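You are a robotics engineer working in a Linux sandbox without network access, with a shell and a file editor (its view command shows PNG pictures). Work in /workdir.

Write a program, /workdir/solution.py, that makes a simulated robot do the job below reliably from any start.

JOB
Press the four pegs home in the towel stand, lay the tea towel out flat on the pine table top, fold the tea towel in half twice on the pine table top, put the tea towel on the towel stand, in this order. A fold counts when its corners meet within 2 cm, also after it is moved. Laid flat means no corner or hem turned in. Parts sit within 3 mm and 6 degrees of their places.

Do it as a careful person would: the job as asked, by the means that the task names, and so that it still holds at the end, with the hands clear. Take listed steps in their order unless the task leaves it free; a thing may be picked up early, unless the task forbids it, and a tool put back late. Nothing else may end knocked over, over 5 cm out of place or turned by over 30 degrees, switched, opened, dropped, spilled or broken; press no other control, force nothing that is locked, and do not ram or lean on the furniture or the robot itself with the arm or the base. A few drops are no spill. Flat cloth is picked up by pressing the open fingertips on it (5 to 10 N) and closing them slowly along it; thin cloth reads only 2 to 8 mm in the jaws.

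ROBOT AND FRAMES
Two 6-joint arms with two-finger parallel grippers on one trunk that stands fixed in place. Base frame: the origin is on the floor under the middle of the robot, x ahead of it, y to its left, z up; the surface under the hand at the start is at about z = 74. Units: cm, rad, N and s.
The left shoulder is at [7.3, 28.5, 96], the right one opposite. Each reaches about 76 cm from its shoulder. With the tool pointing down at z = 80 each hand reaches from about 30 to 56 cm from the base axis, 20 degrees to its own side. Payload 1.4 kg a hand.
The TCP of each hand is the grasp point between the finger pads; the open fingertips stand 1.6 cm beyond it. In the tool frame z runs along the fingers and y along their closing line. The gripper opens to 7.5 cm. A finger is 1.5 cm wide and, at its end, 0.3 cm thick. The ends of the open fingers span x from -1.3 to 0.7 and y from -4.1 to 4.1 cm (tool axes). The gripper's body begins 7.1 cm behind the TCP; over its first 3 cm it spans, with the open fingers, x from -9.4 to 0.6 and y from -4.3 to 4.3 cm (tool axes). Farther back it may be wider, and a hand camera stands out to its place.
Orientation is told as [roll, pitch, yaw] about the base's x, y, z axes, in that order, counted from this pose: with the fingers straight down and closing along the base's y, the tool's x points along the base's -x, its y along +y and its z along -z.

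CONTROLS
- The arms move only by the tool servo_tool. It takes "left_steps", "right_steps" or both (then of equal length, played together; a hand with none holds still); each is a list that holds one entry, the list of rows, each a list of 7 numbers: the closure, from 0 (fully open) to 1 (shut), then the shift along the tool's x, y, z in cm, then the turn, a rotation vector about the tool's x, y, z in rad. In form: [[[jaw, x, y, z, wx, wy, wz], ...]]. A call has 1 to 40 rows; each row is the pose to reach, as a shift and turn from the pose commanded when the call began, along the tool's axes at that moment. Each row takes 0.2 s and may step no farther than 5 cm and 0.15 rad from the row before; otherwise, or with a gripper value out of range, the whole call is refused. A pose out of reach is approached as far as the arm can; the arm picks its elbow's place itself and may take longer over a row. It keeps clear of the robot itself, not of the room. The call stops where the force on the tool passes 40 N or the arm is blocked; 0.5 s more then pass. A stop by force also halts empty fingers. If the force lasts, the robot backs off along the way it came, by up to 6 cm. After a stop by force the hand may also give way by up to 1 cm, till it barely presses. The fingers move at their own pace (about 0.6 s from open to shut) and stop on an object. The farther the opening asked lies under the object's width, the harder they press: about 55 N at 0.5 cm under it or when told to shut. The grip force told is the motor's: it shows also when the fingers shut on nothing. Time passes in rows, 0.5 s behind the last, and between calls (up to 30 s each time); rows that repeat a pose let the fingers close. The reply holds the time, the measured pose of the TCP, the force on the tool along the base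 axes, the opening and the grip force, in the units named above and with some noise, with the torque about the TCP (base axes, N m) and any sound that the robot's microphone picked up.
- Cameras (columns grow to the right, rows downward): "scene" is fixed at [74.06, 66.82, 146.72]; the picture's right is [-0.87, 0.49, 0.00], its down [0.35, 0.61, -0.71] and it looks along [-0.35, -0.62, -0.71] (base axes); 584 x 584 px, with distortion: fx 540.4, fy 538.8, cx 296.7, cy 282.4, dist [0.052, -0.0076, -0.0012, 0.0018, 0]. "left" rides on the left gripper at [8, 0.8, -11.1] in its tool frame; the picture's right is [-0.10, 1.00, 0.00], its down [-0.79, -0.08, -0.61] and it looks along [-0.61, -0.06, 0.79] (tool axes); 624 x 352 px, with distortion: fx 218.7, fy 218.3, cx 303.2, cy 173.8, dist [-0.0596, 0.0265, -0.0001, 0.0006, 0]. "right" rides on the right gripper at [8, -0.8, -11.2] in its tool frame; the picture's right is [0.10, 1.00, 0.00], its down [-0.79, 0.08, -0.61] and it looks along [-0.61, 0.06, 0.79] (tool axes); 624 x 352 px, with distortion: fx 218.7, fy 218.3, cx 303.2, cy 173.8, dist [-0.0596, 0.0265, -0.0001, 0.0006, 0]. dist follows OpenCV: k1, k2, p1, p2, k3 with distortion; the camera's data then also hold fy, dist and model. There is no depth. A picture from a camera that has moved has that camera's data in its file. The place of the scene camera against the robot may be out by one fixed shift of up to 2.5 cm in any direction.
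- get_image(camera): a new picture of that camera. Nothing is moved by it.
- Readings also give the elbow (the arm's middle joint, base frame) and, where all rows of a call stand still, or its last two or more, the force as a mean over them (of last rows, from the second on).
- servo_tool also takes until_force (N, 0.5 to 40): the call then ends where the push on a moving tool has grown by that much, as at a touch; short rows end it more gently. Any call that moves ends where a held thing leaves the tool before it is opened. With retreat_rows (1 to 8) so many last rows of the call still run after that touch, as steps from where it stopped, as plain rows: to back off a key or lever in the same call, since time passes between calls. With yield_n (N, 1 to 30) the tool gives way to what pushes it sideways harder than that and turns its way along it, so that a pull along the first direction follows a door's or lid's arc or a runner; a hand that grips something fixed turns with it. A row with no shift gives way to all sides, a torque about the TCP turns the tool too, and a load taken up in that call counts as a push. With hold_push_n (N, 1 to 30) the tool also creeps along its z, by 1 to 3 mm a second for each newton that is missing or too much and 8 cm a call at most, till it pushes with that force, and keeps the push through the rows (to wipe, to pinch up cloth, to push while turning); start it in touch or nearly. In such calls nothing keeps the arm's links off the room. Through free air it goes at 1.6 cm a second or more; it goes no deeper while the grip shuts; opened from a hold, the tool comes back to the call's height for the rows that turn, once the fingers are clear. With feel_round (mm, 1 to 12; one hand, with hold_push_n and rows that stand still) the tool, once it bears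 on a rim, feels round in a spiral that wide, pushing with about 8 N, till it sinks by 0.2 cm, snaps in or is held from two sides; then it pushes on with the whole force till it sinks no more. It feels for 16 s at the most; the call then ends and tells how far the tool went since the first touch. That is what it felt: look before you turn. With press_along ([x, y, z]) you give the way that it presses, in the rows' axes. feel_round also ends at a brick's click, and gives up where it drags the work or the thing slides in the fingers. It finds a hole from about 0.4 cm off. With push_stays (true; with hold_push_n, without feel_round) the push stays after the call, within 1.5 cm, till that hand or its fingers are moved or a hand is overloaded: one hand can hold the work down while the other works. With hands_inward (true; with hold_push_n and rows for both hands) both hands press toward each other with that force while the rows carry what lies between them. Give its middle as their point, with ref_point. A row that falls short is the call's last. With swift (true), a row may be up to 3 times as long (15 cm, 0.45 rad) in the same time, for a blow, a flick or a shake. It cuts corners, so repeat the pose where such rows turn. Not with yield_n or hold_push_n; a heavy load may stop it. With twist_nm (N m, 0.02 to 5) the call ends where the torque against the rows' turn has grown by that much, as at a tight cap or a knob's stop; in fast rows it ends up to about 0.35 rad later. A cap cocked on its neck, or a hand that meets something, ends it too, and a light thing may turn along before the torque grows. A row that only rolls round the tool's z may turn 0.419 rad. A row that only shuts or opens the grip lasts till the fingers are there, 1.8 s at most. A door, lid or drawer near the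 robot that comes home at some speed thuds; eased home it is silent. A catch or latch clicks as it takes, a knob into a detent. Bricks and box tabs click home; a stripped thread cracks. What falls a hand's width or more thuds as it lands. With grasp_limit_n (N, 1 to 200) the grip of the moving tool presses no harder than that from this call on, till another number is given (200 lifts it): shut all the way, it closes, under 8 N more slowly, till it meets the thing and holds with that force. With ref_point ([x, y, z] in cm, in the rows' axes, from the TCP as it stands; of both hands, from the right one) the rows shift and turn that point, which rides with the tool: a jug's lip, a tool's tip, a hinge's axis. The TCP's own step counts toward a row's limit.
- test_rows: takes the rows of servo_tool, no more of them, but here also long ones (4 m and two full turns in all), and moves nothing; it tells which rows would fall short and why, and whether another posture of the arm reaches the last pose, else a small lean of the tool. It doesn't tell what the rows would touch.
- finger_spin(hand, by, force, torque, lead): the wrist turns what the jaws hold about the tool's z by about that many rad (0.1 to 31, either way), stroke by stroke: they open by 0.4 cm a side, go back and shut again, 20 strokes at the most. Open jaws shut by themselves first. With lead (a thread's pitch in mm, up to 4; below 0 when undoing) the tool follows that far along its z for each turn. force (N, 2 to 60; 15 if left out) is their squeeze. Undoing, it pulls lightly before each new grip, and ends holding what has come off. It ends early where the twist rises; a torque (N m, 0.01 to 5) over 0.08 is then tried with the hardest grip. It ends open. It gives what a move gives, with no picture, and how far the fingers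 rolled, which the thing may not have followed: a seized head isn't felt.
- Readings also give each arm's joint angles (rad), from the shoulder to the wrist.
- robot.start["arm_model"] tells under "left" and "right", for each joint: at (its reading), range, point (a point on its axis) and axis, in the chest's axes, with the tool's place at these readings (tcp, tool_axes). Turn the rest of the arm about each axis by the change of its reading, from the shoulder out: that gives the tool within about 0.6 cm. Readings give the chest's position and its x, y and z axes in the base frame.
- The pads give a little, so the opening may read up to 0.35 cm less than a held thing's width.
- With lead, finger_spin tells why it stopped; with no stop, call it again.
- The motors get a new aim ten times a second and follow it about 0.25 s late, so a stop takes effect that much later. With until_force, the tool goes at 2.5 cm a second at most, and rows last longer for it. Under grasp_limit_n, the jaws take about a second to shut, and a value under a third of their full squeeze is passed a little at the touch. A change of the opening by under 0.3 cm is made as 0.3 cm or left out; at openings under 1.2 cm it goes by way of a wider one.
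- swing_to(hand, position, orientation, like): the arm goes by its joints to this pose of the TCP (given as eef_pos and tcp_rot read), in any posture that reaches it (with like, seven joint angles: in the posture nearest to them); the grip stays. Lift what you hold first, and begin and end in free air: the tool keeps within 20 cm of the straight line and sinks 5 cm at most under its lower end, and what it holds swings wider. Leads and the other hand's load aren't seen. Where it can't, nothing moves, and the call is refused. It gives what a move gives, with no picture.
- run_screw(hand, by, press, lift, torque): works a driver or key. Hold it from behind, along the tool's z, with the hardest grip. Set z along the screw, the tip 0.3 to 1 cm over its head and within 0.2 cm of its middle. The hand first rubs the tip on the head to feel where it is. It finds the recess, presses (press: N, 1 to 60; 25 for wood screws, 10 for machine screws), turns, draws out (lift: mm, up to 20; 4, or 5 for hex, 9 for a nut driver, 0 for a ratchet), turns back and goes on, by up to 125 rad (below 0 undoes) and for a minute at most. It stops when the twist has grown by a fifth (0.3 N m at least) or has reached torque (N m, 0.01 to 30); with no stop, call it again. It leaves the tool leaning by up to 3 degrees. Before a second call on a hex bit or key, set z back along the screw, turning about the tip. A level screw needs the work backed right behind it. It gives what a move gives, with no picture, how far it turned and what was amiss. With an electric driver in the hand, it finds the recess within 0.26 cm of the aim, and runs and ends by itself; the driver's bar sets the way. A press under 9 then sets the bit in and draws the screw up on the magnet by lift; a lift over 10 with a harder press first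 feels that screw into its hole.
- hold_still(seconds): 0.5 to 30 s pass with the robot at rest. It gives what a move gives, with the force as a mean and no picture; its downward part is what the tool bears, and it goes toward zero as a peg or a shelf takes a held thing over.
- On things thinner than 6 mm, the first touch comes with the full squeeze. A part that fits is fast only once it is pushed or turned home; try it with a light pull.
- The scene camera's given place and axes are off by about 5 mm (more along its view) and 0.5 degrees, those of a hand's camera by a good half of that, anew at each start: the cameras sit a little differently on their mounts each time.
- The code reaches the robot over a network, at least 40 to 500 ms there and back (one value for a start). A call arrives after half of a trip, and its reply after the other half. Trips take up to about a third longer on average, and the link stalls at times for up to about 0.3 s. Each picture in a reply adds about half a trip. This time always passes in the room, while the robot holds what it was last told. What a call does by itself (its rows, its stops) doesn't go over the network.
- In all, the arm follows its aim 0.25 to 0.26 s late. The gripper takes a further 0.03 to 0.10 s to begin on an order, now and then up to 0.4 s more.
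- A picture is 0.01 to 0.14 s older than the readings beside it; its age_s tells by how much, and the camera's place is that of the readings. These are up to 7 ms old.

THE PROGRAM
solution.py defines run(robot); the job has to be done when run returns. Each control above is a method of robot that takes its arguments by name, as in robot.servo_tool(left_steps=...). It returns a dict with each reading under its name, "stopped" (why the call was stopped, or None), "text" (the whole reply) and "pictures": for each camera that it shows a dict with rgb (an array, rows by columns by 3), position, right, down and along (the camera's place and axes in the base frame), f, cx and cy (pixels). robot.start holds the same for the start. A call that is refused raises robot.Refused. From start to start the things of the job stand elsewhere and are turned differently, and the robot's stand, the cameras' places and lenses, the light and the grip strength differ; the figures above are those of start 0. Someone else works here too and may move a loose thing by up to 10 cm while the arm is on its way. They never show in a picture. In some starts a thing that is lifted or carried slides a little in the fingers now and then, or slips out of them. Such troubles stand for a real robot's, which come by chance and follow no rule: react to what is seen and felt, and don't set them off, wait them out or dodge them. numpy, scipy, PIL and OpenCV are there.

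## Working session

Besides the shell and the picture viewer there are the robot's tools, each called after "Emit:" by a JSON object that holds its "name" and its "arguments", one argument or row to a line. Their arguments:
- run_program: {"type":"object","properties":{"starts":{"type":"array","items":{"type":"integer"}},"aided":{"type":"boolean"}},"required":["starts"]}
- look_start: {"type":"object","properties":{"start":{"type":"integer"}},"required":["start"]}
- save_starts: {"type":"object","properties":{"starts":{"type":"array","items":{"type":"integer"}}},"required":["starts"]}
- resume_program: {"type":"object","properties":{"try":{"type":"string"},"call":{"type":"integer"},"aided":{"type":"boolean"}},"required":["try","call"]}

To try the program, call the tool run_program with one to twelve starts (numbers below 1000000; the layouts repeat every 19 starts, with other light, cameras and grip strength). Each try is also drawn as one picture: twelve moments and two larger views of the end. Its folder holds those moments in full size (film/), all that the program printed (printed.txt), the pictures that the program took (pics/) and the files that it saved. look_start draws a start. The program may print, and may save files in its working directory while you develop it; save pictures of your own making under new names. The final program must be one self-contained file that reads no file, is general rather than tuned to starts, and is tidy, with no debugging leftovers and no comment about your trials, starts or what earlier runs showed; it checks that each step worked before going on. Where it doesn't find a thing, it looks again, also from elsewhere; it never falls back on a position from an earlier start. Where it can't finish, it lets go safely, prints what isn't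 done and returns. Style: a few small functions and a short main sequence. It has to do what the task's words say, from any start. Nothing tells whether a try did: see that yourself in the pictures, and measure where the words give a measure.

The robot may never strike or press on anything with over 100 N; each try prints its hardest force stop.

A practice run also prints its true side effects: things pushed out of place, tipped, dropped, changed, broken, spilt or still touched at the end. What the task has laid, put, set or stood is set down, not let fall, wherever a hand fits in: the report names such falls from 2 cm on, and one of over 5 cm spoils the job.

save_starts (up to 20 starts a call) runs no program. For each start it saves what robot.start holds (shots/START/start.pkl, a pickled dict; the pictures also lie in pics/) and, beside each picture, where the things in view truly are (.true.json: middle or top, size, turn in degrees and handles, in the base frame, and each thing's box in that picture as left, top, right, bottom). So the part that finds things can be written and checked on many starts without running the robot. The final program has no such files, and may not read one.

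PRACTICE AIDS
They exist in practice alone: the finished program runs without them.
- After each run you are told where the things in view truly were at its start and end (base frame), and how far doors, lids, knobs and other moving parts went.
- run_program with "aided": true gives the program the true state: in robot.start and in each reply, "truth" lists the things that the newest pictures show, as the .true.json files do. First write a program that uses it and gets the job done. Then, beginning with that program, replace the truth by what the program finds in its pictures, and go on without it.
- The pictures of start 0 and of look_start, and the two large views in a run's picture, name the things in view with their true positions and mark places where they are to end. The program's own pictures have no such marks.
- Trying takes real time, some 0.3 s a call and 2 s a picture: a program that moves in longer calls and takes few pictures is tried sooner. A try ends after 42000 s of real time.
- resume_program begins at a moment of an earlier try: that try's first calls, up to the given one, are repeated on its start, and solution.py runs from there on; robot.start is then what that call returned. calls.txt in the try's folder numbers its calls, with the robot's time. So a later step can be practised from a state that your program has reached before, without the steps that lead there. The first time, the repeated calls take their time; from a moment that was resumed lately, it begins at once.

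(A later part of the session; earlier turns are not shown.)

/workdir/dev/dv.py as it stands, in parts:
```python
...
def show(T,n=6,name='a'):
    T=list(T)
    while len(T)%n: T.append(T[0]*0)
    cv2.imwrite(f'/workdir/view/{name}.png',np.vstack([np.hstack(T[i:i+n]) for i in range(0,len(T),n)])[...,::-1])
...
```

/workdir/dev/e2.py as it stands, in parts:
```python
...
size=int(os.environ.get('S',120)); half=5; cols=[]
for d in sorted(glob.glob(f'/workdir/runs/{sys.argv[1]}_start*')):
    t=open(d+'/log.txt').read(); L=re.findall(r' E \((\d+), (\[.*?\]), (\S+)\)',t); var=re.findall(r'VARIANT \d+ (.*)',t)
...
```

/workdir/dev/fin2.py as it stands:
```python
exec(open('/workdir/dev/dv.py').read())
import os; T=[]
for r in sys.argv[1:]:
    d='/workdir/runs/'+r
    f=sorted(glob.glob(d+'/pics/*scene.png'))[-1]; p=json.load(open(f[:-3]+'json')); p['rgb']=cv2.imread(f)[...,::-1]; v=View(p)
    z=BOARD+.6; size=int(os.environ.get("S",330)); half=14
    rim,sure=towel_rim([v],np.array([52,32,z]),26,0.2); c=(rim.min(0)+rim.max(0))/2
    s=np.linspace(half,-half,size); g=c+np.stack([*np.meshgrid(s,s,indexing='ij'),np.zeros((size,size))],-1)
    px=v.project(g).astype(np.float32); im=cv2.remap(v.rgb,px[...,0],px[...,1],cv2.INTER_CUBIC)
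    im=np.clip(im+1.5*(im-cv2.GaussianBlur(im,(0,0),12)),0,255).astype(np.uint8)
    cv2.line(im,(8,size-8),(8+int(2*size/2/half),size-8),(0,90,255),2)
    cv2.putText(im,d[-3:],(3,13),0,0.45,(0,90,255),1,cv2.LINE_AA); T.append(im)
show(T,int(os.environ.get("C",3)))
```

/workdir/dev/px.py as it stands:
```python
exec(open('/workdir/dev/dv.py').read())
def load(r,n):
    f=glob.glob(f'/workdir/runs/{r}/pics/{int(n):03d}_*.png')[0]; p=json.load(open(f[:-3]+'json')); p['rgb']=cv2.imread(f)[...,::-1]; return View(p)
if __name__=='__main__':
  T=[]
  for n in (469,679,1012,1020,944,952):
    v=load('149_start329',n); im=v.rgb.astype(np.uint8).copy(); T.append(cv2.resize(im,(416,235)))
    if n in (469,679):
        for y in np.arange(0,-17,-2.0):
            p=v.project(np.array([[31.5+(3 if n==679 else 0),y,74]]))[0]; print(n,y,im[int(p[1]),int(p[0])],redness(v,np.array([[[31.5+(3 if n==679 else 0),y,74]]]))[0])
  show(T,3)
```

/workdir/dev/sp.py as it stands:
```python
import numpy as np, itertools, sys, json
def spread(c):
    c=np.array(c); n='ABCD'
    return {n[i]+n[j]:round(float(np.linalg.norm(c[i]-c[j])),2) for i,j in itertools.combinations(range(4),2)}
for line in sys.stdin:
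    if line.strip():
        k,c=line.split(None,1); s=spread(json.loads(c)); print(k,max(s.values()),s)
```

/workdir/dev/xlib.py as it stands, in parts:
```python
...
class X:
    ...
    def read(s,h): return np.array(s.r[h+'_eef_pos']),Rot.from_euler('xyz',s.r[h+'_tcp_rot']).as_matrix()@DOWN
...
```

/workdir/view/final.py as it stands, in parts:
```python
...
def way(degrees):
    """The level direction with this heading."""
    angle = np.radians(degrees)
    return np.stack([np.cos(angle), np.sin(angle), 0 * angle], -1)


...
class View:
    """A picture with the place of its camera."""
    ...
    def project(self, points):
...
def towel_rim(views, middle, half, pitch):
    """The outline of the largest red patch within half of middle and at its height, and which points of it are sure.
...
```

Emit:
{"name": "run_program", "arguments": {
  "starts": [335,336,337,338,339,340,341,342,343,344,345,346]
}}

```text
start 335: the program ran to its end; ended at 794 s after 543 calls; force stops 0; side effects: none; picture: runs/166_start335/film.png
truly, at the start (base frame, cm): towel stand middle [51.6, 34.6, 74.8], turned -71.0 degrees; pine peg middle [36.3, -24.1, 77.4], turned -87.0 degrees; pine peg middle [36.5, -29.3, 77.4], turned -87.0 degrees; pine peg middle [36.7, -34.5, 77.4], turned -87.0 degrees; pine peg middle [37.0, -39.7, 77.4], turned -87.0 degrees; tea towel middle [58.4, -30.1, 75.2], its own corners [[44.1, -16.2, 74.1], [46.0, -40.5, 74.1], [71.2, -42.8, 74.1], [70.9, -19.5, 74.1]], 48% lying open; pine table top top [69.5, 40.0, 74.0], turned -90.0 degrees; towel stand top [51.6, 34.6, 75.7], turned -71.0 degrees; peg tray middle [36.6, -31.9, 74.6], turned -87.0 degrees
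truly, at the end (base frame, cm): towel stand middle [51.6, 34.6, 74.8], turned -71.0 degrees; pine peg middle [59.2, 50.1, 77.5], turned 5.0 degrees; pine peg middle [36.1, 42.2, 77.6], turned 15.0 degrees; pine peg middle [67.1, 27.0, 77.5], turned 1.0 degrees; pine peg middle [44.0, 19.1, 77.5], turned -2.0 degrees; tea towel middle [51.3, 34.7, 76.4], its own corners [[41.1, 27.7, 76.3], [41.4, 28.5, 75.8], [41.1, 28.5, 75.9], [40.9, 29.4, 76.2]], 25% lying open; pine table top top [69.5, 40.0, 74.0], turned -90.0 degrees; towel stand top [51.6, 34.6, 75.7], turned -71.0 degrees; peg tray middle [36.6, -31.9, 74.6], turned -87.0 degrees

start 336: the program ran to its end; ended at 938 s after 551 calls; force stops 0; side effects: none; picture: runs/166_start336/film.png
truly, at the start (base frame, cm): towel stand middle [51.1, 26.8, 74.8], turned -111.0 degrees; pine peg middle [37.1, -19.8, 77.4], turned -92.0 degrees; pine peg middle [36.9, -25.0, 77.4], turned -92.0 degrees; pine peg middle [36.7, -30.2, 77.4], turned -92.0 degrees; pine peg middle [36.5, -35.4, 77.4], turned -92.0 degrees; tea towel middle [58.4, -30.1, 75.2], its own corners [[44.1, -16.2, 74.1], [46.0, -40.5, 74.1], [71.2, -42.8, 74.1], [70.9, -19.5, 74.1]], 48% lying open; pine table top top [69.5, 40.0, 74.0], turned -90.0 degrees; towel stand top [51.1, 26.8, 75.7], turned -111.0 degrees; peg tray middle [36.8, -27.6, 74.6], turned -92.0 degrees
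truly, at the end (base frame, cm): towel stand middle [50.9, 26.8, 74.8], turned -111.0 degrees; pine peg middle [66.7, 33.9, 77.5], turned -17.0 degrees; pine peg middle [43.8, 42.5, 77.5], turned 0.0 degrees; pine peg middle [35.2, 19.7, 77.5], turned -28.0 degrees; pine peg middle [58.0, 11.1, 77.5], turned -11.0 degrees; tea towel middle [51.6, 26.8, 76.2], its own corners [[39.2, 27.2, 76.3], [39.8, 28.1, 75.8], [39.2, 27.8, 76.0], [39.0, 27.3, 76.1]], 27% lying open; pine table top top [69.5, 40.0, 74.0], turned -90.0 degrees; towel stand top [50.9, 26.8, 75.7], turned -111.0 degrees; peg tray middle [36.8, -27.6, 74.6], turned -92.0 degrees

start 337: the program ran to its end; ended at 838 s after 570 calls; force stops 0; side effects: none; picture: runs/166_start337/film.png
truly, at the start (base frame, cm): towel stand middle [52.2, 27.8, 74.8], turned -106.0 degrees; pine peg middle [36.8, -23.6, 77.4], turned -91.0 degrees; pine peg middle [36.7, -28.8, 77.4], turned -91.0 degrees; pine peg middle [36.6, -34.0, 77.4], turned -91.0 degrees; pine peg middle [36.5, -39.2, 77.4], turned -91.0 degrees; tea towel middle [58.4, -30.1, 75.2], its own corners [[44.1, -16.2, 74.1], [46.0, -40.5, 74.1], [71.2, -42.8, 74.1], [70.9, -19.5, 74.1]], 48% lying open; pine table top top [69.5, 40.0, 74.0], turned -90.0 degrees; towel stand top [52.2, 27.8, 75.7], turned -106.0 degrees; peg tray middle [36.6, -31.4, 74.6], turned -91.0 degrees
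truly, at the end (base frame, cm): towel stand middle [52.1, 27.7, 74.8], turned -106.0 degrees; pine peg middle [67.1, 36.2, 77.5], turned -14.0 degrees; pine peg middle [43.6, 42.8, 77.5], turned 7.0 degrees; pine peg middle [60.5, 12.7, 77.5], turned -19.0 degrees; pine peg middle [37.0, 19.3, 77.5], turned -8.0 degrees; tea towel middle [53.6, 27.5, 76.6], its own corners [[41.2, 28.0, 76.2], [41.7, 27.4, 75.8], [41.5, 27.7, 75.9], [42.1, 29.1, 76.1]], 25% lying open; pine table top top [69.5, 40.0, 74.0], turned -90.0 degrees; towel stand top [52.1, 27.7, 75.7], turned -106.0 degrees; peg tray middle [36.6, -31.4, 74.6], turned -91.0 degrees

start 338: the program ran to its end; ended at 900 s after 587 calls; force stops 0; side effects: none; picture: runs/166_start338/film.png
truly, at the start (base frame, cm): towel stand middle [51.7, 41.1, 74.8], turned -104.0 degrees; pine peg middle [36.8, -19.1, 77.4], turned -89.0 degrees; pine peg middle [36.9, -24.3, 77.4], turned -89.0 degrees; pine peg middle [36.9, -29.5, 77.4], turned -89.0 degrees; pine peg middle [37.0, -34.7, 77.4], turned -89.0 degrees; tea towel middle [58.4, -30.1, 75.2], its own corners [[44.1, -16.2, 74.1], [46.0, -40.5, 74.1], [71.2, -42.8, 74.1], [70.9, -19.5, 74.1]], 48% lying open; pine table top top [69.5, 40.0, 74.0], turned -90.0 degrees; towel stand top [51.7, 41.1, 75.7], turned -104.0 degrees; peg tray middle [36.9, -26.9, 74.6], turned -89.0 degrees
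truly, at the end (base frame, cm): towel stand middle [51.5, 41.0, 74.8], turned -104.0 degrees; pine peg middle [60.4, 26.2, 77.5], turned -28.0 degrees; pine peg middle [66.3, 49.9, 77.5], turned -1.0 degrees; pine peg middle [42.6, 55.8, 77.5], turned 28.0 degrees; pine peg middle [36.7, 32.1, 77.5], turned 7.0 degrees; tea towel middle [52.0, 41.7, 76.5], its own corners [[40.8, 36.7, 76.3], [41.0, 36.5, 75.9], [41.0, 37.1, 76.0], [41.1, 38.0, 76.1]], 26% lying open; pine table top top [69.5, 40.0, 74.0], turned -90.0 degrees; towel stand top [51.5, 41.0, 75.7], turned -104.0 degrees; peg tray middle [36.9, -26.9, 74.6], turned -89.0 degrees

start 339: the program ran to its end; ended at 790 s after 550 calls; force stops 0; side effects: none; picture: runs/166_start339/film.png
truly, at the start (base frame, cm): towel stand middle [49.5, 39.2, 74.8], turned -81.0 degrees; pine peg middle [36.6, -23.7, 77.4], turned -91.0 degrees; pine peg middle [36.5, -28.9, 77.4], turned -91.0 degrees; pine peg middle [36.4, -34.1, 77.4], turned -91.0 degrees; pine peg middle [36.3, -39.3, 77.4], turned -91.0 degrees; tea towel middle [58.4, -30.1, 75.2], its own corners [[44.1, -16.2, 74.1], [46.0, -40.5, 74.1], [71.2, -42.8, 74.1], [70.9, -19.5, 74.1]], 48% lying open; pine table top top [69.5, 40.0, 74.0], turned -90.0 degrees; towel stand top [49.5, 39.2, 75.7], turned -81.0 degrees; peg tray middle [36.4, -31.5, 74.6], turned -91.0 degrees
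truly, at the end (base frame, cm): towel stand middle [49.5, 39.1, 74.8], turned -81.0 degrees; pine peg middle [35.5, 49.3, 77.5], turned 19.0 degrees; pine peg middle [59.7, 53.1, 77.5], turned 14.0 degrees; pine peg middle [63.4, 28.9, 77.5], turned 3.0 degrees; pine peg middle [39.3, 25.2, 77.5], turned 1.0 degrees; tea towel middle [49.5, 39.4, 76.2], its own corners [[38.7, 33.5, 76.1], [38.0, 33.8, 75.9], [38.1, 34.4, 76.0], [38.8, 34.6, 76.1]], 27% lying open; pine table top top [69.5, 40.0, 74.0], turned -90.0 degrees; towel stand top [49.5, 39.1, 75.7], turned -81.0 degrees; peg tray middle [36.4, -31.6, 74.6], turned -91.0 degrees

start 340: the program ran to its end; ended at 773 s after 541 calls; force stops 0; side effects: none; picture: runs/166_start340/film.png
truly, at the start (base frame, cm): towel stand middle [49.2, 34.2, 74.8], turned -74.0 degrees; pine peg middle [37.0, -23.4, 77.4], turned -89.0 degrees; pine peg middle [37.1, -28.6, 77.4], turned -89.0 degrees; pine peg middle [37.1, -33.8, 77.4], turned -89.0 degrees; pine peg middle [37.2, -39.0, 77.4], turned -89.0 degrees; tea towel middle [58.4, -30.1, 75.2], its own corners [[44.1, -16.2, 74.1], [46.0, -40.5, 74.1], [71.2, -42.8, 74.1], [70.9, -19.5, 74.1]], 48% lying open; pine table top top [69.5, 40.0, 74.0], turned -90.0 degrees; towel stand top [49.2, 34.2, 75.7], turned -74.0 degrees; peg tray middle [37.1, -31.2, 74.6], turned -89.0 degrees
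truly, at the end (base frame, cm): towel stand middle [49.0, 34.1, 74.8], turned -74.0 degrees; pine peg middle [34.0, 42.6, 77.5], turned 8.0 degrees; pine peg middle [57.5, 49.1, 77.5], turned 6.0 degrees; pine peg middle [64.1, 25.6, 77.5], turned 2.0 degrees; pine peg middle [40.6, 19.0, 77.5], turned -6.0 degrees; tea towel middle [48.3, 34.6, 76.8], its own corners [[38.0, 27.5, 76.0], [38.4, 28.2, 75.8], [38.2, 28.5, 75.9], [37.9, 28.7, 76.1]], 24% lying open; pine table top top [69.5, 40.0, 74.0], turned -90.0 degrees; towel stand top [49.0, 34.1, 75.7], turned -74.0 degrees; peg tray middle [37.1, -31.2, 74.6], turned -89.0 degrees

start 341: the program ran to its end; ended at 988 s after 540 calls; force stops 0; side effects: none; picture: runs/166_start341/film.png
truly, at the start (base frame, cm): towel stand middle [51.1, 36.0, 74.8], turned -68.0 degrees; pine peg middle [37.5, -20.9, 77.4], turned -89.0 degrees; pine peg middle [37.6, -26.1, 77.4], turned -89.0 degrees; pine peg middle [37.7, -31.3, 77.4], turned -89.0 degrees; pine peg middle [37.8, -36.5, 77.4], turned -89.0 degrees; tea towel middle [58.4, -30.1, 75.2], its own corners [[44.1, -16.2, 74.1], [46.0, -40.5, 74.1], [71.2, -42.8, 74.1], [70.9, -19.5, 74.1]], 48% lying open; pine table top top [69.5, 40.0, 74.0], turned -90.0 degrees; towel stand top [51.1, 36.0, 75.7], turned -68.0 degrees; peg tray middle [37.7, -28.7, 74.6], turned -89.0 degrees
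truly, at the end (base frame, cm): towel stand middle [50.9, 36.0, 74.8], turned -68.0 degrees; pine peg middle [35.0, 42.7, 77.6], turned 3.0 degrees; pine peg middle [57.6, 51.9, 77.5], turned 8.0 degrees; pine peg middle [66.8, 29.3, 77.5], turned -2.0 degrees; pine peg middle [44.2, 20.1, 77.5], turned -6.0 degrees; tea towel middle [51.7, 36.7, 76.4], its own corners [[41.4, 29.4, 76.3], [41.5, 30.3, 75.8], [41.6, 30.3, 76.0], [41.1, 30.6, 76.1]], 26% lying open; pine table top top [69.5, 40.0, 74.0], turned -90.0 degrees; towel stand top [50.9, 36.0, 75.7], turned -68.0 degrees; peg tray middle [37.7, -28.7, 74.6], turned -89.0 degrees

start 342: the program ran to its end; ended at 834 s after 560 calls; force stops 0; side effects: none; picture: runs/166_start342/film.png
truly, at the start (base frame, cm): towel stand middle [47.8, 27.0, 74.8], turned -93.0 degrees; pine peg middle [35.9, -19.9, 77.4], turned -88.0 degrees; pine peg middle [36.2, -25.0, 77.4], turned -88.0 degrees; pine peg middle [36.4, -30.2, 77.4], turned -88.0 degrees; pine peg middle [36.6, -35.4, 77.4], turned -88.0 degrees; tea towel middle [58.4, -30.1, 75.2], its own corners [[44.1, -16.2, 74.1], [46.0, -40.5, 74.1], [71.2, -42.8, 74.1], [70.9, -19.5, 74.1]], 48% lying open; pine table top top [69.5, 40.0, 74.0], turned -90.0 degrees; towel stand top [47.8, 27.0, 75.7], turned -93.0 degrees; peg tray middle [36.3, -27.6, 74.6], turned -88.0 degrees
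truly, at the end (base frame, cm): towel stand middle [47.6, 27.1, 74.8], turned -94.0 degrees; pine peg middle [59.0, 14.1, 77.5], turned -33.0 degrees; pine peg middle [60.6, 38.5, 77.5], turned -6.0 degrees; pine peg middle [36.2, 40.1, 77.5], turned 10.0 degrees; pine peg middle [34.5, 15.9, 77.5], turned -16.0 degrees; tea towel middle [47.7, 27.4, 76.3], its own corners [[35.9, 25.0, 76.3], [36.1, 26.3, 75.8], [35.2, 25.3, 75.8], [35.4, 24.9, 75.9]], 29% lying open; pine table top top [69.5, 40.0, 74.0], turned -90.0 degrees; towel stand top [47.6, 27.1, 75.7], turned -94.0 degrees; peg tray middle [36.3, -27.6, 74.6], turned -88.0 degrees

start 343: the program ran to its end; ended at 902 s after 565 calls; force stops 0; side effects: none; picture: runs/166_start343/film.png
truly, at the start (base frame, cm): towel stand middle [51.6, 34.0, 74.8], turned -111.0 degrees; pine peg middle [37.6, -23.8, 77.4], turned -94.0 degrees; pine peg middle [37.2, -29.0, 77.4], turned -94.0 degrees; pine peg middle [36.9, -34.2, 77.4], turned -94.0 degrees; pine peg middle [36.5, -39.4, 77.4], turned -94.0 degrees; tea towel middle [58.4, -30.1, 75.2], its own corners [[44.1, -16.2, 74.1], [46.0, -40.5, 74.1], [71.2, -42.8, 74.1], [70.9, -19.5, 74.1]], 48% lying open; pine table top top [69.5, 40.0, 74.0], turned -90.0 degrees; towel stand top [51.6, 34.0, 75.7], turned -111.0 degrees; peg tray middle [37.1, -31.6, 74.6], turned -94.0 degrees
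truly, at the end (base frame, cm): towel stand middle [50.6, 33.9, 74.8], turned -111.0 degrees; pine peg middle [43.7, 49.7, 77.5], turned 8.0 degrees; pine peg middle [66.5, 40.9, 77.5], turned -4.0 degrees; pine peg middle [34.8, 26.9, 77.5], turned -10.0 degrees; pine peg middle [57.7, 18.1, 77.5], turned -4.0 degrees; tea towel middle [50.1, 34.1, 76.5], its own corners [[38.1, 30.9, 76.6], [40.8, 31.9, 75.8], [38.5, 31.4, 75.8], [38.1, 31.7, 76.0]], 26% lying open; pine table top top [69.5, 40.0, 74.0], turned -90.0 degrees; towel stand top [50.6, 33.9, 75.7], turned -111.0 degrees; peg tray middle [37.1, -31.6, 74.6], turned -94.0 degrees

start 344: the program ran to its end; ended at 774 s after 525 calls; force stops 0; side effects: none; picture: runs/166_start344/film.png
truly, at the start (base frame, cm): towel stand middle [49.7, 41.4, 74.8], turned -82.0 degrees; pine peg middle [37.3, -19.6, 77.4], turned -95.0 degrees; pine peg middle [36.9, -24.8, 77.4], turned -95.0 degrees; pine peg middle [36.5, -30.0, 77.4], turned -95.0 degrees; pine peg middle [36.0, -35.2, 77.4], turned -95.0 degrees; tea towel middle [58.4, -30.1, 75.2], its own corners [[44.1, -16.2, 74.1], [46.0, -40.5, 74.1], [71.2, -42.8, 74.1], [70.9, -19.5, 74.1]], 48% lying open; pine table top top [69.5, 40.0, 74.0], turned -90.0 degrees; towel stand top [49.7, 41.4, 75.7], turned -82.0 degrees; peg tray middle [36.7, -27.4, 74.6], turned -95.0 degrees
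truly, at the end (base frame, cm): towel stand middle [49.6, 41.4, 74.8], turned -82.0 degrees; pine peg middle [63.4, 30.9, 77.5], turned -29.0 degrees; pine peg middle [60.1, 55.1, 77.5], turned 6.0 degrees; pine peg middle [35.9, 51.8, 77.5], turned 22.0 degrees; pine peg middle [39.2, 27.6, 77.5], turned -7.0 degrees; tea towel middle [50.6, 42.6, 76.4], its own corners [[39.7, 37.2, 76.3], [39.8, 36.9, 75.8], [39.1, 37.6, 75.9], [40.0, 37.3, 76.1]], 27% lying open; pine table top top [69.5, 40.0, 74.0], turned -90.0 degrees; towel stand top [49.6, 41.4, 75.7], turned -82.0 degrees; peg tray middle [36.7, -27.4, 74.6], turned -94.0 degrees

start 345: the program ran to its end; ended at 846 s after 547 calls; force stops 0; side effects: none; picture: runs/166_start345/film.png
truly, at the start (base frame, cm): towel stand middle [51.1, 34.1, 74.8], turned -65.0 degrees; pine peg middle [35.9, -23.4, 77.4], turned -89.0 degrees; pine peg middle [36.0, -28.6, 77.4], turned -89.0 degrees; pine peg middle [36.1, -33.8, 77.4], turned -89.0 degrees; pine peg middle [36.2, -39.0, 77.4], turned -89.0 degrees; tea towel middle [58.4, -30.1, 75.2], its own corners [[44.1, -16.2, 74.1], [46.0, -40.5, 74.1], [71.2, -42.8, 74.1], [70.9, -19.5, 74.1]], 48% lying open; pine table top top [69.5, 40.0, 74.0], turned -90.0 degrees; towel stand top [51.1, 34.1, 75.7], turned -65.0 degrees; peg tray middle [36.0, -31.2, 74.6], turned -89.0 degrees
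truly, at the end (base frame, cm): towel stand middle [51.0, 34.1, 74.8], turned -65.0 degrees; pine peg middle [34.8, 40.1, 77.5], turned 1.0 degrees; pine peg middle [57.0, 50.3, 77.5], turned 8.0 degrees; pine peg middle [67.2, 28.1, 77.5], turned 6.0 degrees; pine peg middle [45.0, 17.9, 77.5], turned -5.0 degrees; tea towel middle [51.8, 34.8, 76.5], its own corners [[42.2, 27.2, 76.1], [42.3, 27.7, 75.8], [42.1, 27.8, 76.0], [42.1, 28.4, 76.1]], 25% lying open; pine table top top [69.5, 40.0, 74.0], turned -90.0 degrees; towel stand top [51.0, 34.1, 75.7], turned -65.0 degrees; peg tray middle [36.0, -31.2, 74.6], turned -89.0 degrees

start 346: the program ran to its end; ended at 910 s after 547 calls; force stops 0; side effects: none; picture: runs/166_start346/film.png
truly, at the start (base frame, cm): towel stand middle [52.1, 24.2, 74.8], turned -116.0 degrees; pine peg middle [36.4, -20.9, 77.4], turned -86.0 degrees; pine peg middle [36.8, -26.1, 77.4], turned -86.0 degrees; pine peg middle [37.2, -31.3, 77.4], turned -86.0 degrees; pine peg middle [37.5, -36.5, 77.4], turned -86.0 degrees; tea towel middle [58.4, -30.1, 75.2], its own corners [[44.1, -16.2, 74.1], [46.0, -40.5, 74.1], [71.2, -42.8, 74.1], [70.9, -19.5, 74.1]], 48% lying open; pine table top top [69.5, 40.0, 74.0], turned -90.0 degrees; towel stand top [52.1, 24.2, 75.7], turned -116.0 degrees; peg tray middle [37.0, -28.7, 74.6], turned -86.0 degrees
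truly, at the end (base frame, cm): towel stand middle [51.8, 24.2, 74.8], turned -116.0 degrees; pine peg middle [35.5, 18.6, 77.5], turned -41.0 degrees; pine peg middle [46.2, 40.5, 77.6], turned 0.0 degrees; pine peg middle [68.2, 29.8, 77.5], turned 4.0 degrees; pine peg middle [57.5, 7.9, 77.5], turned -15.0 degrees; tea towel middle [52.9, 23.6, 76.2], its own corners [[40.9, 25.4, 76.2], [42.0, 26.8, 75.8], [40.4, 26.0, 75.8], [40.5, 25.4, 75.9]], 28% lying open; pine table top top [69.5, 40.0, 74.0], turned -90.0 degrees; towel stand top [51.8, 24.2, 75.7], turned -116.0 degrees; peg tray middle [37.0, -28.8, 74.6], turned -86.0 degrees
```

```bash
cd /workdir && python3 dev/sp.py <<'E'
335 [[41.1, 27.7, 76.3], [41.4, 28.5, 75.8], [41.1, 28.5, 75.9], [40.9, 29.4, 76.2]]
336 [[39.2, 27.2, 76.3], [39.8, 28.1, 75.8], [39.2, 27.8, 76.0], [39.0, 27.3, 76.1]]
337 [[41.2, 28.0, 76.2], [41.7, 27.4, 75.8], [41.5, 27.7, 75.9], [42.1, 29.1, 76.1]]
338 [[40.8, 36.7, 76.3], [41.0, 36.5, 75.9], [41.0, 37.1, 76.0], [41.1, 38.0, 76.1]]
339 [[38.7, 33.5, 76.1], [38.0, 33.8, 75.9], [38.1, 34.4, 76.0], [38.8, 34.6, 76.1]]
340 [[38.0, 27.5, 76.0], [38.4, 28.2, 75.8], [38.2, 28.5, 75.9], [37.9, 28.7, 76.1]]
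341 [[41.4, 29.4, 76.3], [41.5, 30.3, 75.8], [41.6, 30.3, 76.0], [41.1, 30.6, 76.1]]
342 [[35.9, 25.0, 76.3], [36.1, 26.3, 75.8], [35.2, 25.3, 75.8], [35.4, 24.9, 75.9]]
343 [[38.1, 30.9, 76.6], [40.8, 31.9, 75.8], [38.5, 31.4, 75.8], [38.1, 31.7, 76.0]]
344 [[39.7, 37.2, 76.3], [39.8, 36.9, 75.8], [39.1, 37.6, 75.9], [40.0, 37.3, 76.1]]
345 [[42.2, 27.2, 76.1], [42.3, 27.7, 75.8], [42.1, 27.8, 76.0], [42.1, 28.4, 76.1]]
346 [[40.9, 25.4, 76.2], [42.0, 26.8, 75.8], [40.4, 26.0, 75.8], [40.5, 25.4, 75.9]]
E
for d in runs/166_start*; do echo $d $(cat $d/printed.txt); done; grep -n "log(" solution.py; S=300 C=4 python3 dev/fin2.py $(cd runs; ls -d 166_start*)
```

```text
335 1.71 {'AB': 0.99, 'AC': 0.89, 'AD': 1.71, 'BC': 0.32, 'BD': 1.1, 'CD': 0.97}
336 1.19 {'AB': 1.19, 'AC': 0.67, 'AD': 0.3, 'BC': 0.7, 'BD': 1.17, 'CD': 0.55}
337 1.77 {'AB': 0.88, 'AC': 0.52, 'AD': 1.42, 'BC': 0.37, 'BD': 1.77, 'CD': 1.54}
338 1.52 {'AB': 0.49, 'AC': 0.54, 'AD': 1.35, 'BC': 0.61, 'BD': 1.52, 'CD': 0.91}
339 1.15 {'AB': 0.79, 'AC': 1.09, 'AD': 1.1, 'BC': 0.62, 'BD': 1.15, 'CD': 0.73}
340 1.21 {'AB': 0.83, 'AC': 1.02, 'AD': 1.21, 'BC': 0.37, 'BD': 0.77, 'CD': 0.41}
341 1.25 {'AB': 1.03, 'AC': 0.97, 'AD': 1.25, 'BC': 0.22, 'BD': 0.58, 'CD': 0.59}
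342 1.57 {'AB': 1.41, 'AC': 0.91, 'AD': 0.65, 'BC': 1.35, 'BD': 1.57, 'CD': 0.46}
343 2.99 {'AB': 2.99, 'AC': 1.02, 'AD': 1.0, 'BC': 2.35, 'BD': 2.71, 'CD': 0.54}
344 0.99 {'AB': 0.59, 'AC': 0.82, 'AD': 0.37, 'BC': 0.99, 'BD': 0.54, 'CD': 0.97}
345 1.2 {'AB': 0.59, 'AC': 0.62, 'AD': 1.2, 'BC': 0.3, 'BD': 0.79, 'CD': 0.61}
346 2.05 {'AB': 1.82, 'AC': 0.88, 'AD': 0.5, 'BC': 1.79, 'BD': 2.05, 'CD': 0.62}
runs/166_start335
runs/166_start336
runs/166_start337
runs/166_start338
runs/166_start339
runs/166_start340
runs/166_start341
runs/166_start342
runs/166_start343
runs/166_start344
runs/166_start345
runs/166_start346
285:    change = np.nan_to_num(sample(np.log((view.rgb + 30) / (before.rgb + 30)), view.project(grid)))
364:    image = np.where(view.hidden, np.nan, np.log(red * blue / green ** 2))
```

View /workdir/view/a.png

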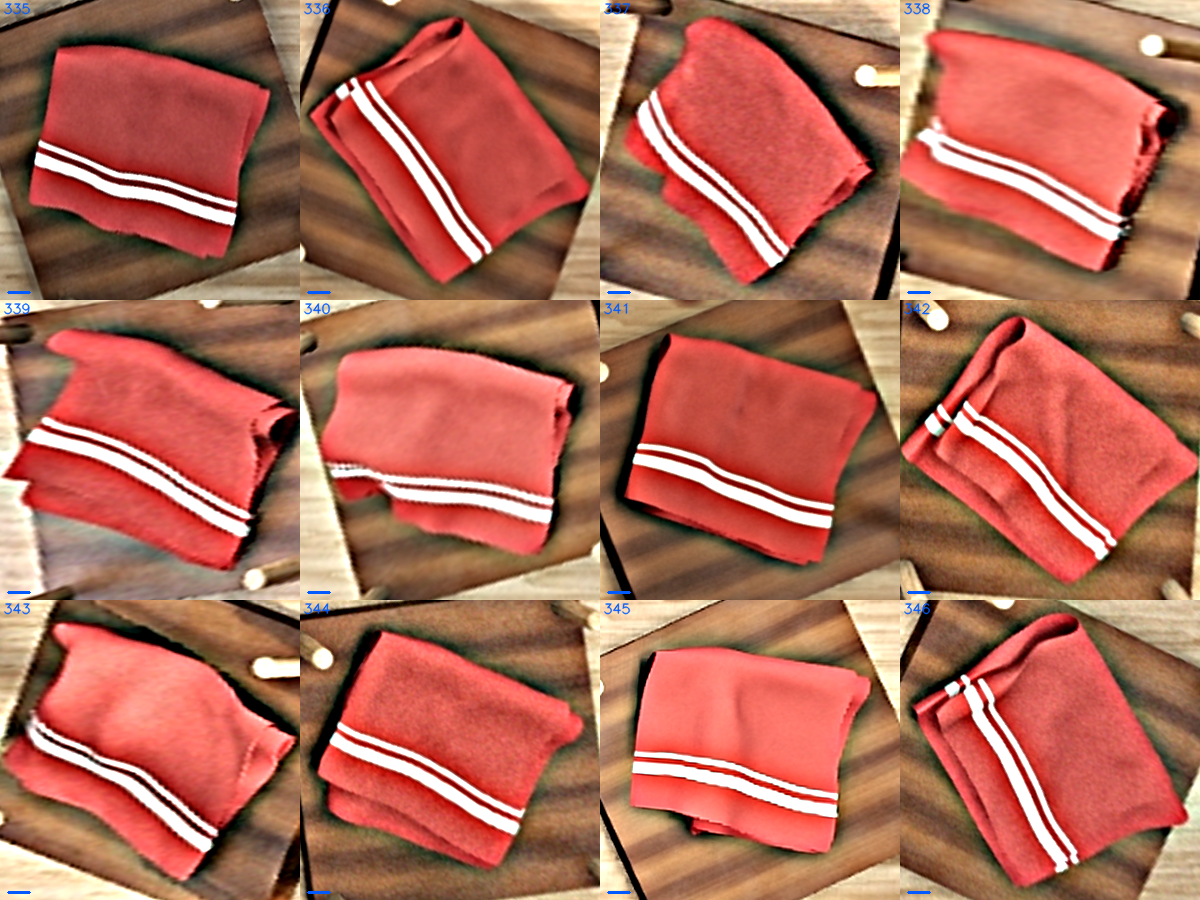

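```bash
cd /workdir; cat > dev/st4.py <<'E'
import json,glob,re,sys,numpy as np
R=[]
for r in sys.argv[1:]:
  for d in sorted(glob.glob(f'/workdir/runs/{r}_start*')):
    try: D=[json.loads(l) for l in open(d+'/data.jsonl')]; L=open(d+'/log.txt').read()
    except Exception: continue
    y=float(re.findall(r'room \[\S+ (\S+),',L)[-1]); f=[x for x in D if x['kind']=='fold1']; i=[x for x in D if x['kind']=='iron1' and 'rimz' not in x]; f2=[x for x in D if x['kind']=='fold2']; e=[x for x in D if x['kind']=='end']
    if not(f and i and f2): continue
    m=np.array(f2[0]['miss'])
    R.append((y,d[-12:],int(d[-3:])%19,round(f[0]['course']),'BC',f[0]['BC'][:2],i[0]['BC'][:2],'f2',(m[1]-m[2])[[1,0]].round(1).tolist(),'AD',f[0]['AD'][:2],i[0]['AD'][:2],(m[0]-m[3])[[1,0]].round(1).tolist(),e and e[0]['worst']))
for r in sorted(R): print(*r)
E
python3 dev/st4.py 137 157; ls runs/166_start343 | head
```

```text
-9.57 157_start323 0 66 BC [0.6, 1.13] [0.51, 1.09] f2 [0.3, 1.4] AD [1.15, 0.61] [0.93, 0.62] [0.8, -0.8] 1.27
-9.02 137_start289 4 73 BC [0.29, 0.41] [0.26, 0.5] f2 [-0.4, 0.2] AD [-0.04, -0.54] [-0.36, -0.53] [-0.7, 0.2] 0.91
-8.69 137_start293 8 73 BC [0.17, 0.47] [0.17, 0.47] f2 [0.5, 0.7] AD [0.7, 0.11] [0.45, 0.25] [0.1, 0.1] 1.26
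-7.94 157_start295 10 69 BC [1.53, 0.49] [1.53, 0.49] f2 [0.8, 0.1] AD [0.74, -0.25] [0.61, -0.19] [-0.1, 0.3] 1.19
-7.91 137_start295 10 68 BC [0.83, 0.34] [0.89, 0.47] f2 [1.0, 0.6] AD [0.95, 0.06] [0.72, 0.08] [-0.1, 0.1] 1.35
-7.5 137_start287 2 69 BC [0.57, 0.75] [0.66, 0.79] f2 [-0.1, 0.7] AD [0.12, 0.26] [-0.01, 0.32] [-0.7, 0.0] 1.27
-7.5 137_start288 3 69 BC [0.13, -0.06] [0.13, -0.06] f2 [-0.3, -0.0] AD [-0.79, -0.73] [-0.86, -0.54] [-0.9, 0.1] 1.12
-7.5 137_start290 5 69 BC [0.27, 0.42] [0.27, 0.42] f2 [-0.2, 0.2] AD [0.0, 0.0] [-0.22, 0.02] [-1.2, 0.0] 1.61
-7.5 137_start291 6 70 BC [0.15, 0.48] [0.15, 0.48] f2 [-0.3, 0.6] AD [0.67, -0.08] [0.26, -0.12] [-0.2, -0.1] 1.03
-7.5 137_start292 7 69 BC [0.15, 0.16] [0.24, 0.2] f2 [-0.3, 0.2] AD [0.41, 0.05] [0.15, 0.16] [-0.9, 0.0] 1.11
-7.5 137_start294 9 71 BC [0.89, -0.43] [0.99, -0.4] f2 [-0.0, -0.1] AD [-1.13, -0.71] [-1.1, -0.49] [-1.4, 0.7] 1.55
-7.5 137_start296 11 70 BC [0.81, 0.4] [1.0, 0.46] f2 [1.4, 0.6] AD [0.57, 0.2] [0.22, 0.29] [0.1, -0.3] 1.45
-7.5 137_start297 12 72 BC [1.07, -0.07] [1.07, -0.07] f2 [0.6, 0.3] AD [-0.6, -0.41] [-0.76, -0.25] [0.0, -0.3] 0.86
-7.5 137_start298 13 68 BC [0.97, 0.28] [0.93, 0.37] f2 [-0.1, 0.2] AD [-0.13, -0.48] [-0.61, -0.35] [-1.5, 0.6] 1.92
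-7.5 157_start259 12 72 BC [1.49, 0.27] [1.39, 0.24] f2 [0.3, 0.2] AD [-0.74, -0.66] [-0.77, -0.56] [-0.9, 0.6] 1.06
-7.5 157_start269 3 71 BC [0.66, 0.55] [0.66, 0.55] f2 [0.2, 0.4] AD [0.09, 0.03] [-0.16, 0.16] [-0.4, -0.1] 0.55
-7.5 157_start273 7 70 BC [0.38, 0.99] [0.44, 1.12] f2 [0.1, 0.6] AD [0.54, -0.01] [-0.03, 0.09] [0.2, -1.3] 1.17
-7.5 157_start281 15 71 BC [1.14, -0.24] [1.11, -0.15] f2 [0.4, 0.1] AD [-0.47, -0.79] [-0.66, -0.54] [-0.7, 0.3] 0.91
-7.5 157_start283 17 71 BC [0.63, 0.32] [0.63, 0.32] f2 [-0.4, 0.3] AD [-0.41, -0.04] [-0.63, -0.01] [-0.9, 0.2] 1.14
-7.5 157_start296 11 70 BC [0.83, 0.63] [0.89, 0.76] f2 [0.9, 1.0] AD [1.42, 0.21] [0.97, 0.26] [0.6, -0.3] 1.3
-7.5 157_start305 1 68 BC [0.54, 1.08] [0.41, 1.13] f2 [-0.3, 0.5] AD [1.41, 0.24] [1.15, 0.35] [-0.5, -0.2] 1.3
-7.5 157_start310 6 70 BC [0.37, 0.45] [0.47, 0.48] f2 [0.0, 0.1] AD [0.29, -0.53] [0.29, -0.53] [-0.2, 0.5] 0.79
-7.5 157_start318 14 71 BC [1.04, 0.36] [1.2, 0.52] f2 [1.1, 0.9] AD [1.2, 0.2] [0.79, 0.16] [0.2, 0.0] 1.73
-7.5 157_start329 6 73 BC [3.82, -0.19] [3.92, -0.16] f2 [-0.8, 1.1] AD [-2.5, -1.39] [-2.67, -1.54] [0.3, -0.7] 1.99
calls.txt
film
film.png
pics
printed.txt
solution.py
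```

```bash
cd /workdir && cat dev/cu.py; for s in 343 346 342; do ls runs/166_start$s/pics/*.png | tail -36 | sed 's/.*\///; s/.png//; s/_\(.\).*/\1/' | tr '\n' ' '; echo; done
```

```text
# cu.py RUN_startS:n,n,.. ... : rectified close-ups around the open corner (table or stand)
exec(open('/workdir/dev/dv.py').read())
import os; T=[]; size=int(os.environ.get('S',220))
for a in sys.argv[1:]:
  r,ns=a.split(':')
  for n in ns.split(','):
    f=glob.glob(f'/workdir/runs/{r}/pics/{int(n):03d}_*.png')[0]; p=json.load(open(f[:-3]+'json')); p['rgb']=cv2.imread(f)[...,::-1]; v=View(p)
    best=None
    for c,w in ((np.array([30.5,-6.5,74.4]),45+SECOND_COURSE),):
        pass
    e=v.eye; d=v.axes[2]; z=74.5 if e[1]<12 else BOARD+.6
    c=e+d*(z-e[2])/d[2]; rim,_=towel_rim([v],c,16,0.15); w=way(31) if z<75 else way(0)
    c=rim[(rim@w).argmin()]+2.5*w
    s=np.linspace(5.5,-5.5,size); g=c+np.stack([*np.meshgrid(s,s,indexing='ij'),np.zeros((size,size))],-1)
    px=v.project(g).astype(np.float32); im=cv2.remap(v.rgb,px[...,0],px[...,1],cv2.INTER_CUBIC)
    im=np.clip(im+1.5*(im-cv2.GaussianBlur(im,(0,0),8)),0,255).astype(np.uint8)
    cv2.line(im,(8,size-8),(8+int(2*size/11),size-8),(0,90,255),2)
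    cv2.putText(im,r[-3:]+' '+n,(3,13),0,0.45,(0,90,255),1,cv2.LINE_AA); T.append(im)
show(T,int(os.environ.get('C',5)))
339l 363s 366r 368s 371r 375r 378r 392r 402r 425l 433l 454l 456r 460l 462r 467l 469r 472l 474r 499s 502r 510r 525r 530l 538r 540l 543r 555l 563s 564s 567l 575l 594l 596s 605l 613s 
318l 328l 349s 352r 354s 357r 361r 364r 377r 384r 393r 414l 423l 442l 444r 449l 451r 454l 456r 481s 484r 494r 510r 514l 522r 524l 527r 540l 548s 549s 552l 560l 574l 576s 585l 593s 
301r 327l 335l 345l 366s 369r 371s 374r 378r 381r 394r 401r 423l 433l 453l 455r 458l 460r 485s 488r 496r 509r 514l 522l 531r 533l 536r 549l 558s 559s 562l 571l 587l 589s 598l 606s 
```

```bash
cd /workdir && python3 dev/f2v.py 166 343,346,342,336 && cp view/a.png view/b.png && S=200 C=6 python3 dev/cu.py 166_start343:555,567,605 166_start346:540,552,585 166_start342:549,562,598 && python3 -c "
import cv2,numpy as np
cv2.imwrite('view/a.png',np.vstack([cv2.imread('view/b.png'),cv2.imread('view/a.png')]))"
```

```text
343 [538, 540, 543] [27.28 -6.76 74.  ] [28.16 -7.51 74.  ] [33.54  9.53 74.8 ] -21 [ 18.93 -17.03  19.44] [-20.74   7.69  -4.99]
346 [522, 524, 527] [31.25 -7.11 74.  ] [31.6  -7.32 74.  ] [38.13 10.71 74.8 ] -21 [ 16.29 -17.71  20.03] [-19.54   9.45  -5.34]
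342 [531, 533, 536] [29.12 -7.5  74.  ] [29.88 -8.45 74.  ] [34.97 10.21 74.8 ] -18 [ 17.49 -18.36  19.84] [-19.5    9.03  -5.24]
336 [528, 530, 533] [30.26 -6.17 74.  ] [30.9 -6.6 74. ] [35.29 11.05 74.8 ] -16 [ 16.97 -17.6   19.78] [-18.95   8.93  -4.87]
```

View /workdir/view/a.png

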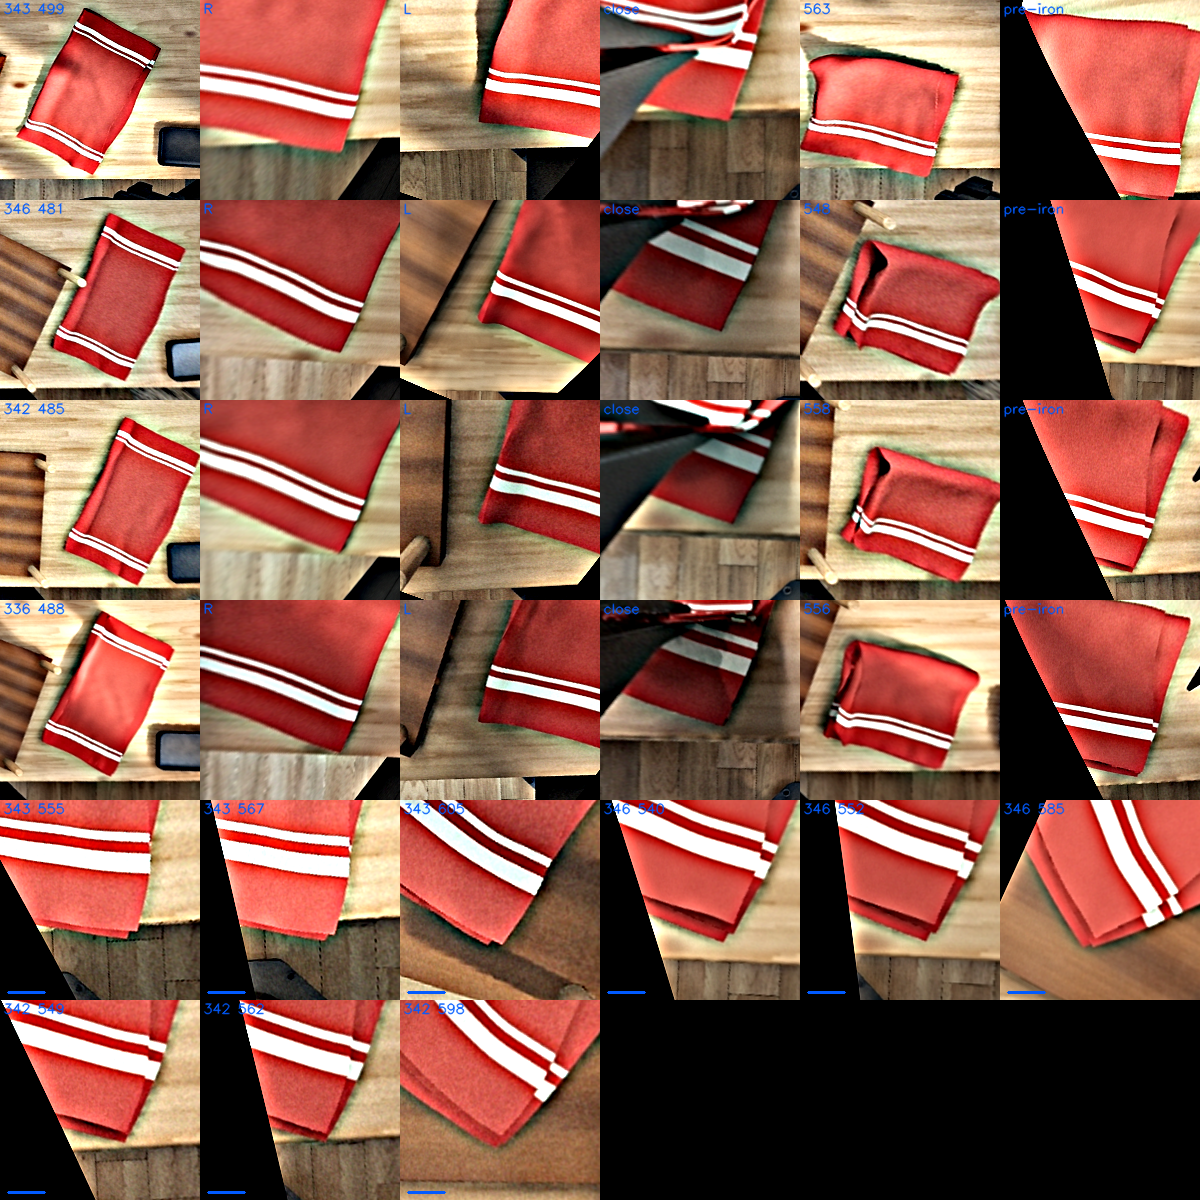

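```bash
cd /workdir && cat > dev/bz.py <<'E'
# bz.py RUN : far right corner after fold 1
exec(open('/workdir/dev/dv.py').read())
T=[]; size=200
for d in sorted(glob.glob(f'/workdir/runs/{sys.argv[1]}_start*')):
    P=sorted((int(f.split('/')[-1].split('_')[0]),f.split('_')[-1][0],f) for f in glob.glob(d+'/pics/*.png'))
    k=max(i for i,p in enumerate(P) if p[1]=='r'); f=[p[2] for p in P[:k] if p[1]=='s'][-1]
    p=json.load(open(f[:-3]+'json')); p['rgb']=cv2.imread(f)[...,::-1]; v=View(p)
    rim,_=towel_rim([v],np.array([50,-5,74.2]),26,0.15); c=rim[(rim@way(-65)).argmax()]-3.5*way(-65)
    s=np.linspace(6,-6,size); g=c+s[:,None,None]*way(-20)+s[None,:,None]*way(70)
    px=v.project(g).astype(np.float32); im=cv2.remap(v.rgb,px[...,0],px[...,1],cv2.INTER_CUBIC)
    im=np.clip(im+2*(im-cv2.GaussianBlur(im,(0,0),10)),0,255).astype(np.uint8)
    cv2.line(im,(8,size-8),(8+int(2*size/12),size-8),(0,90,255),2); cv2.putText(im,d[-3:],(3,13),0,0.45,(0,90,255),1,cv2.LINE_AA); T.append(im)
show(T,6)
E
python3 dev/bz.py 166
```

```text
(no output)
```

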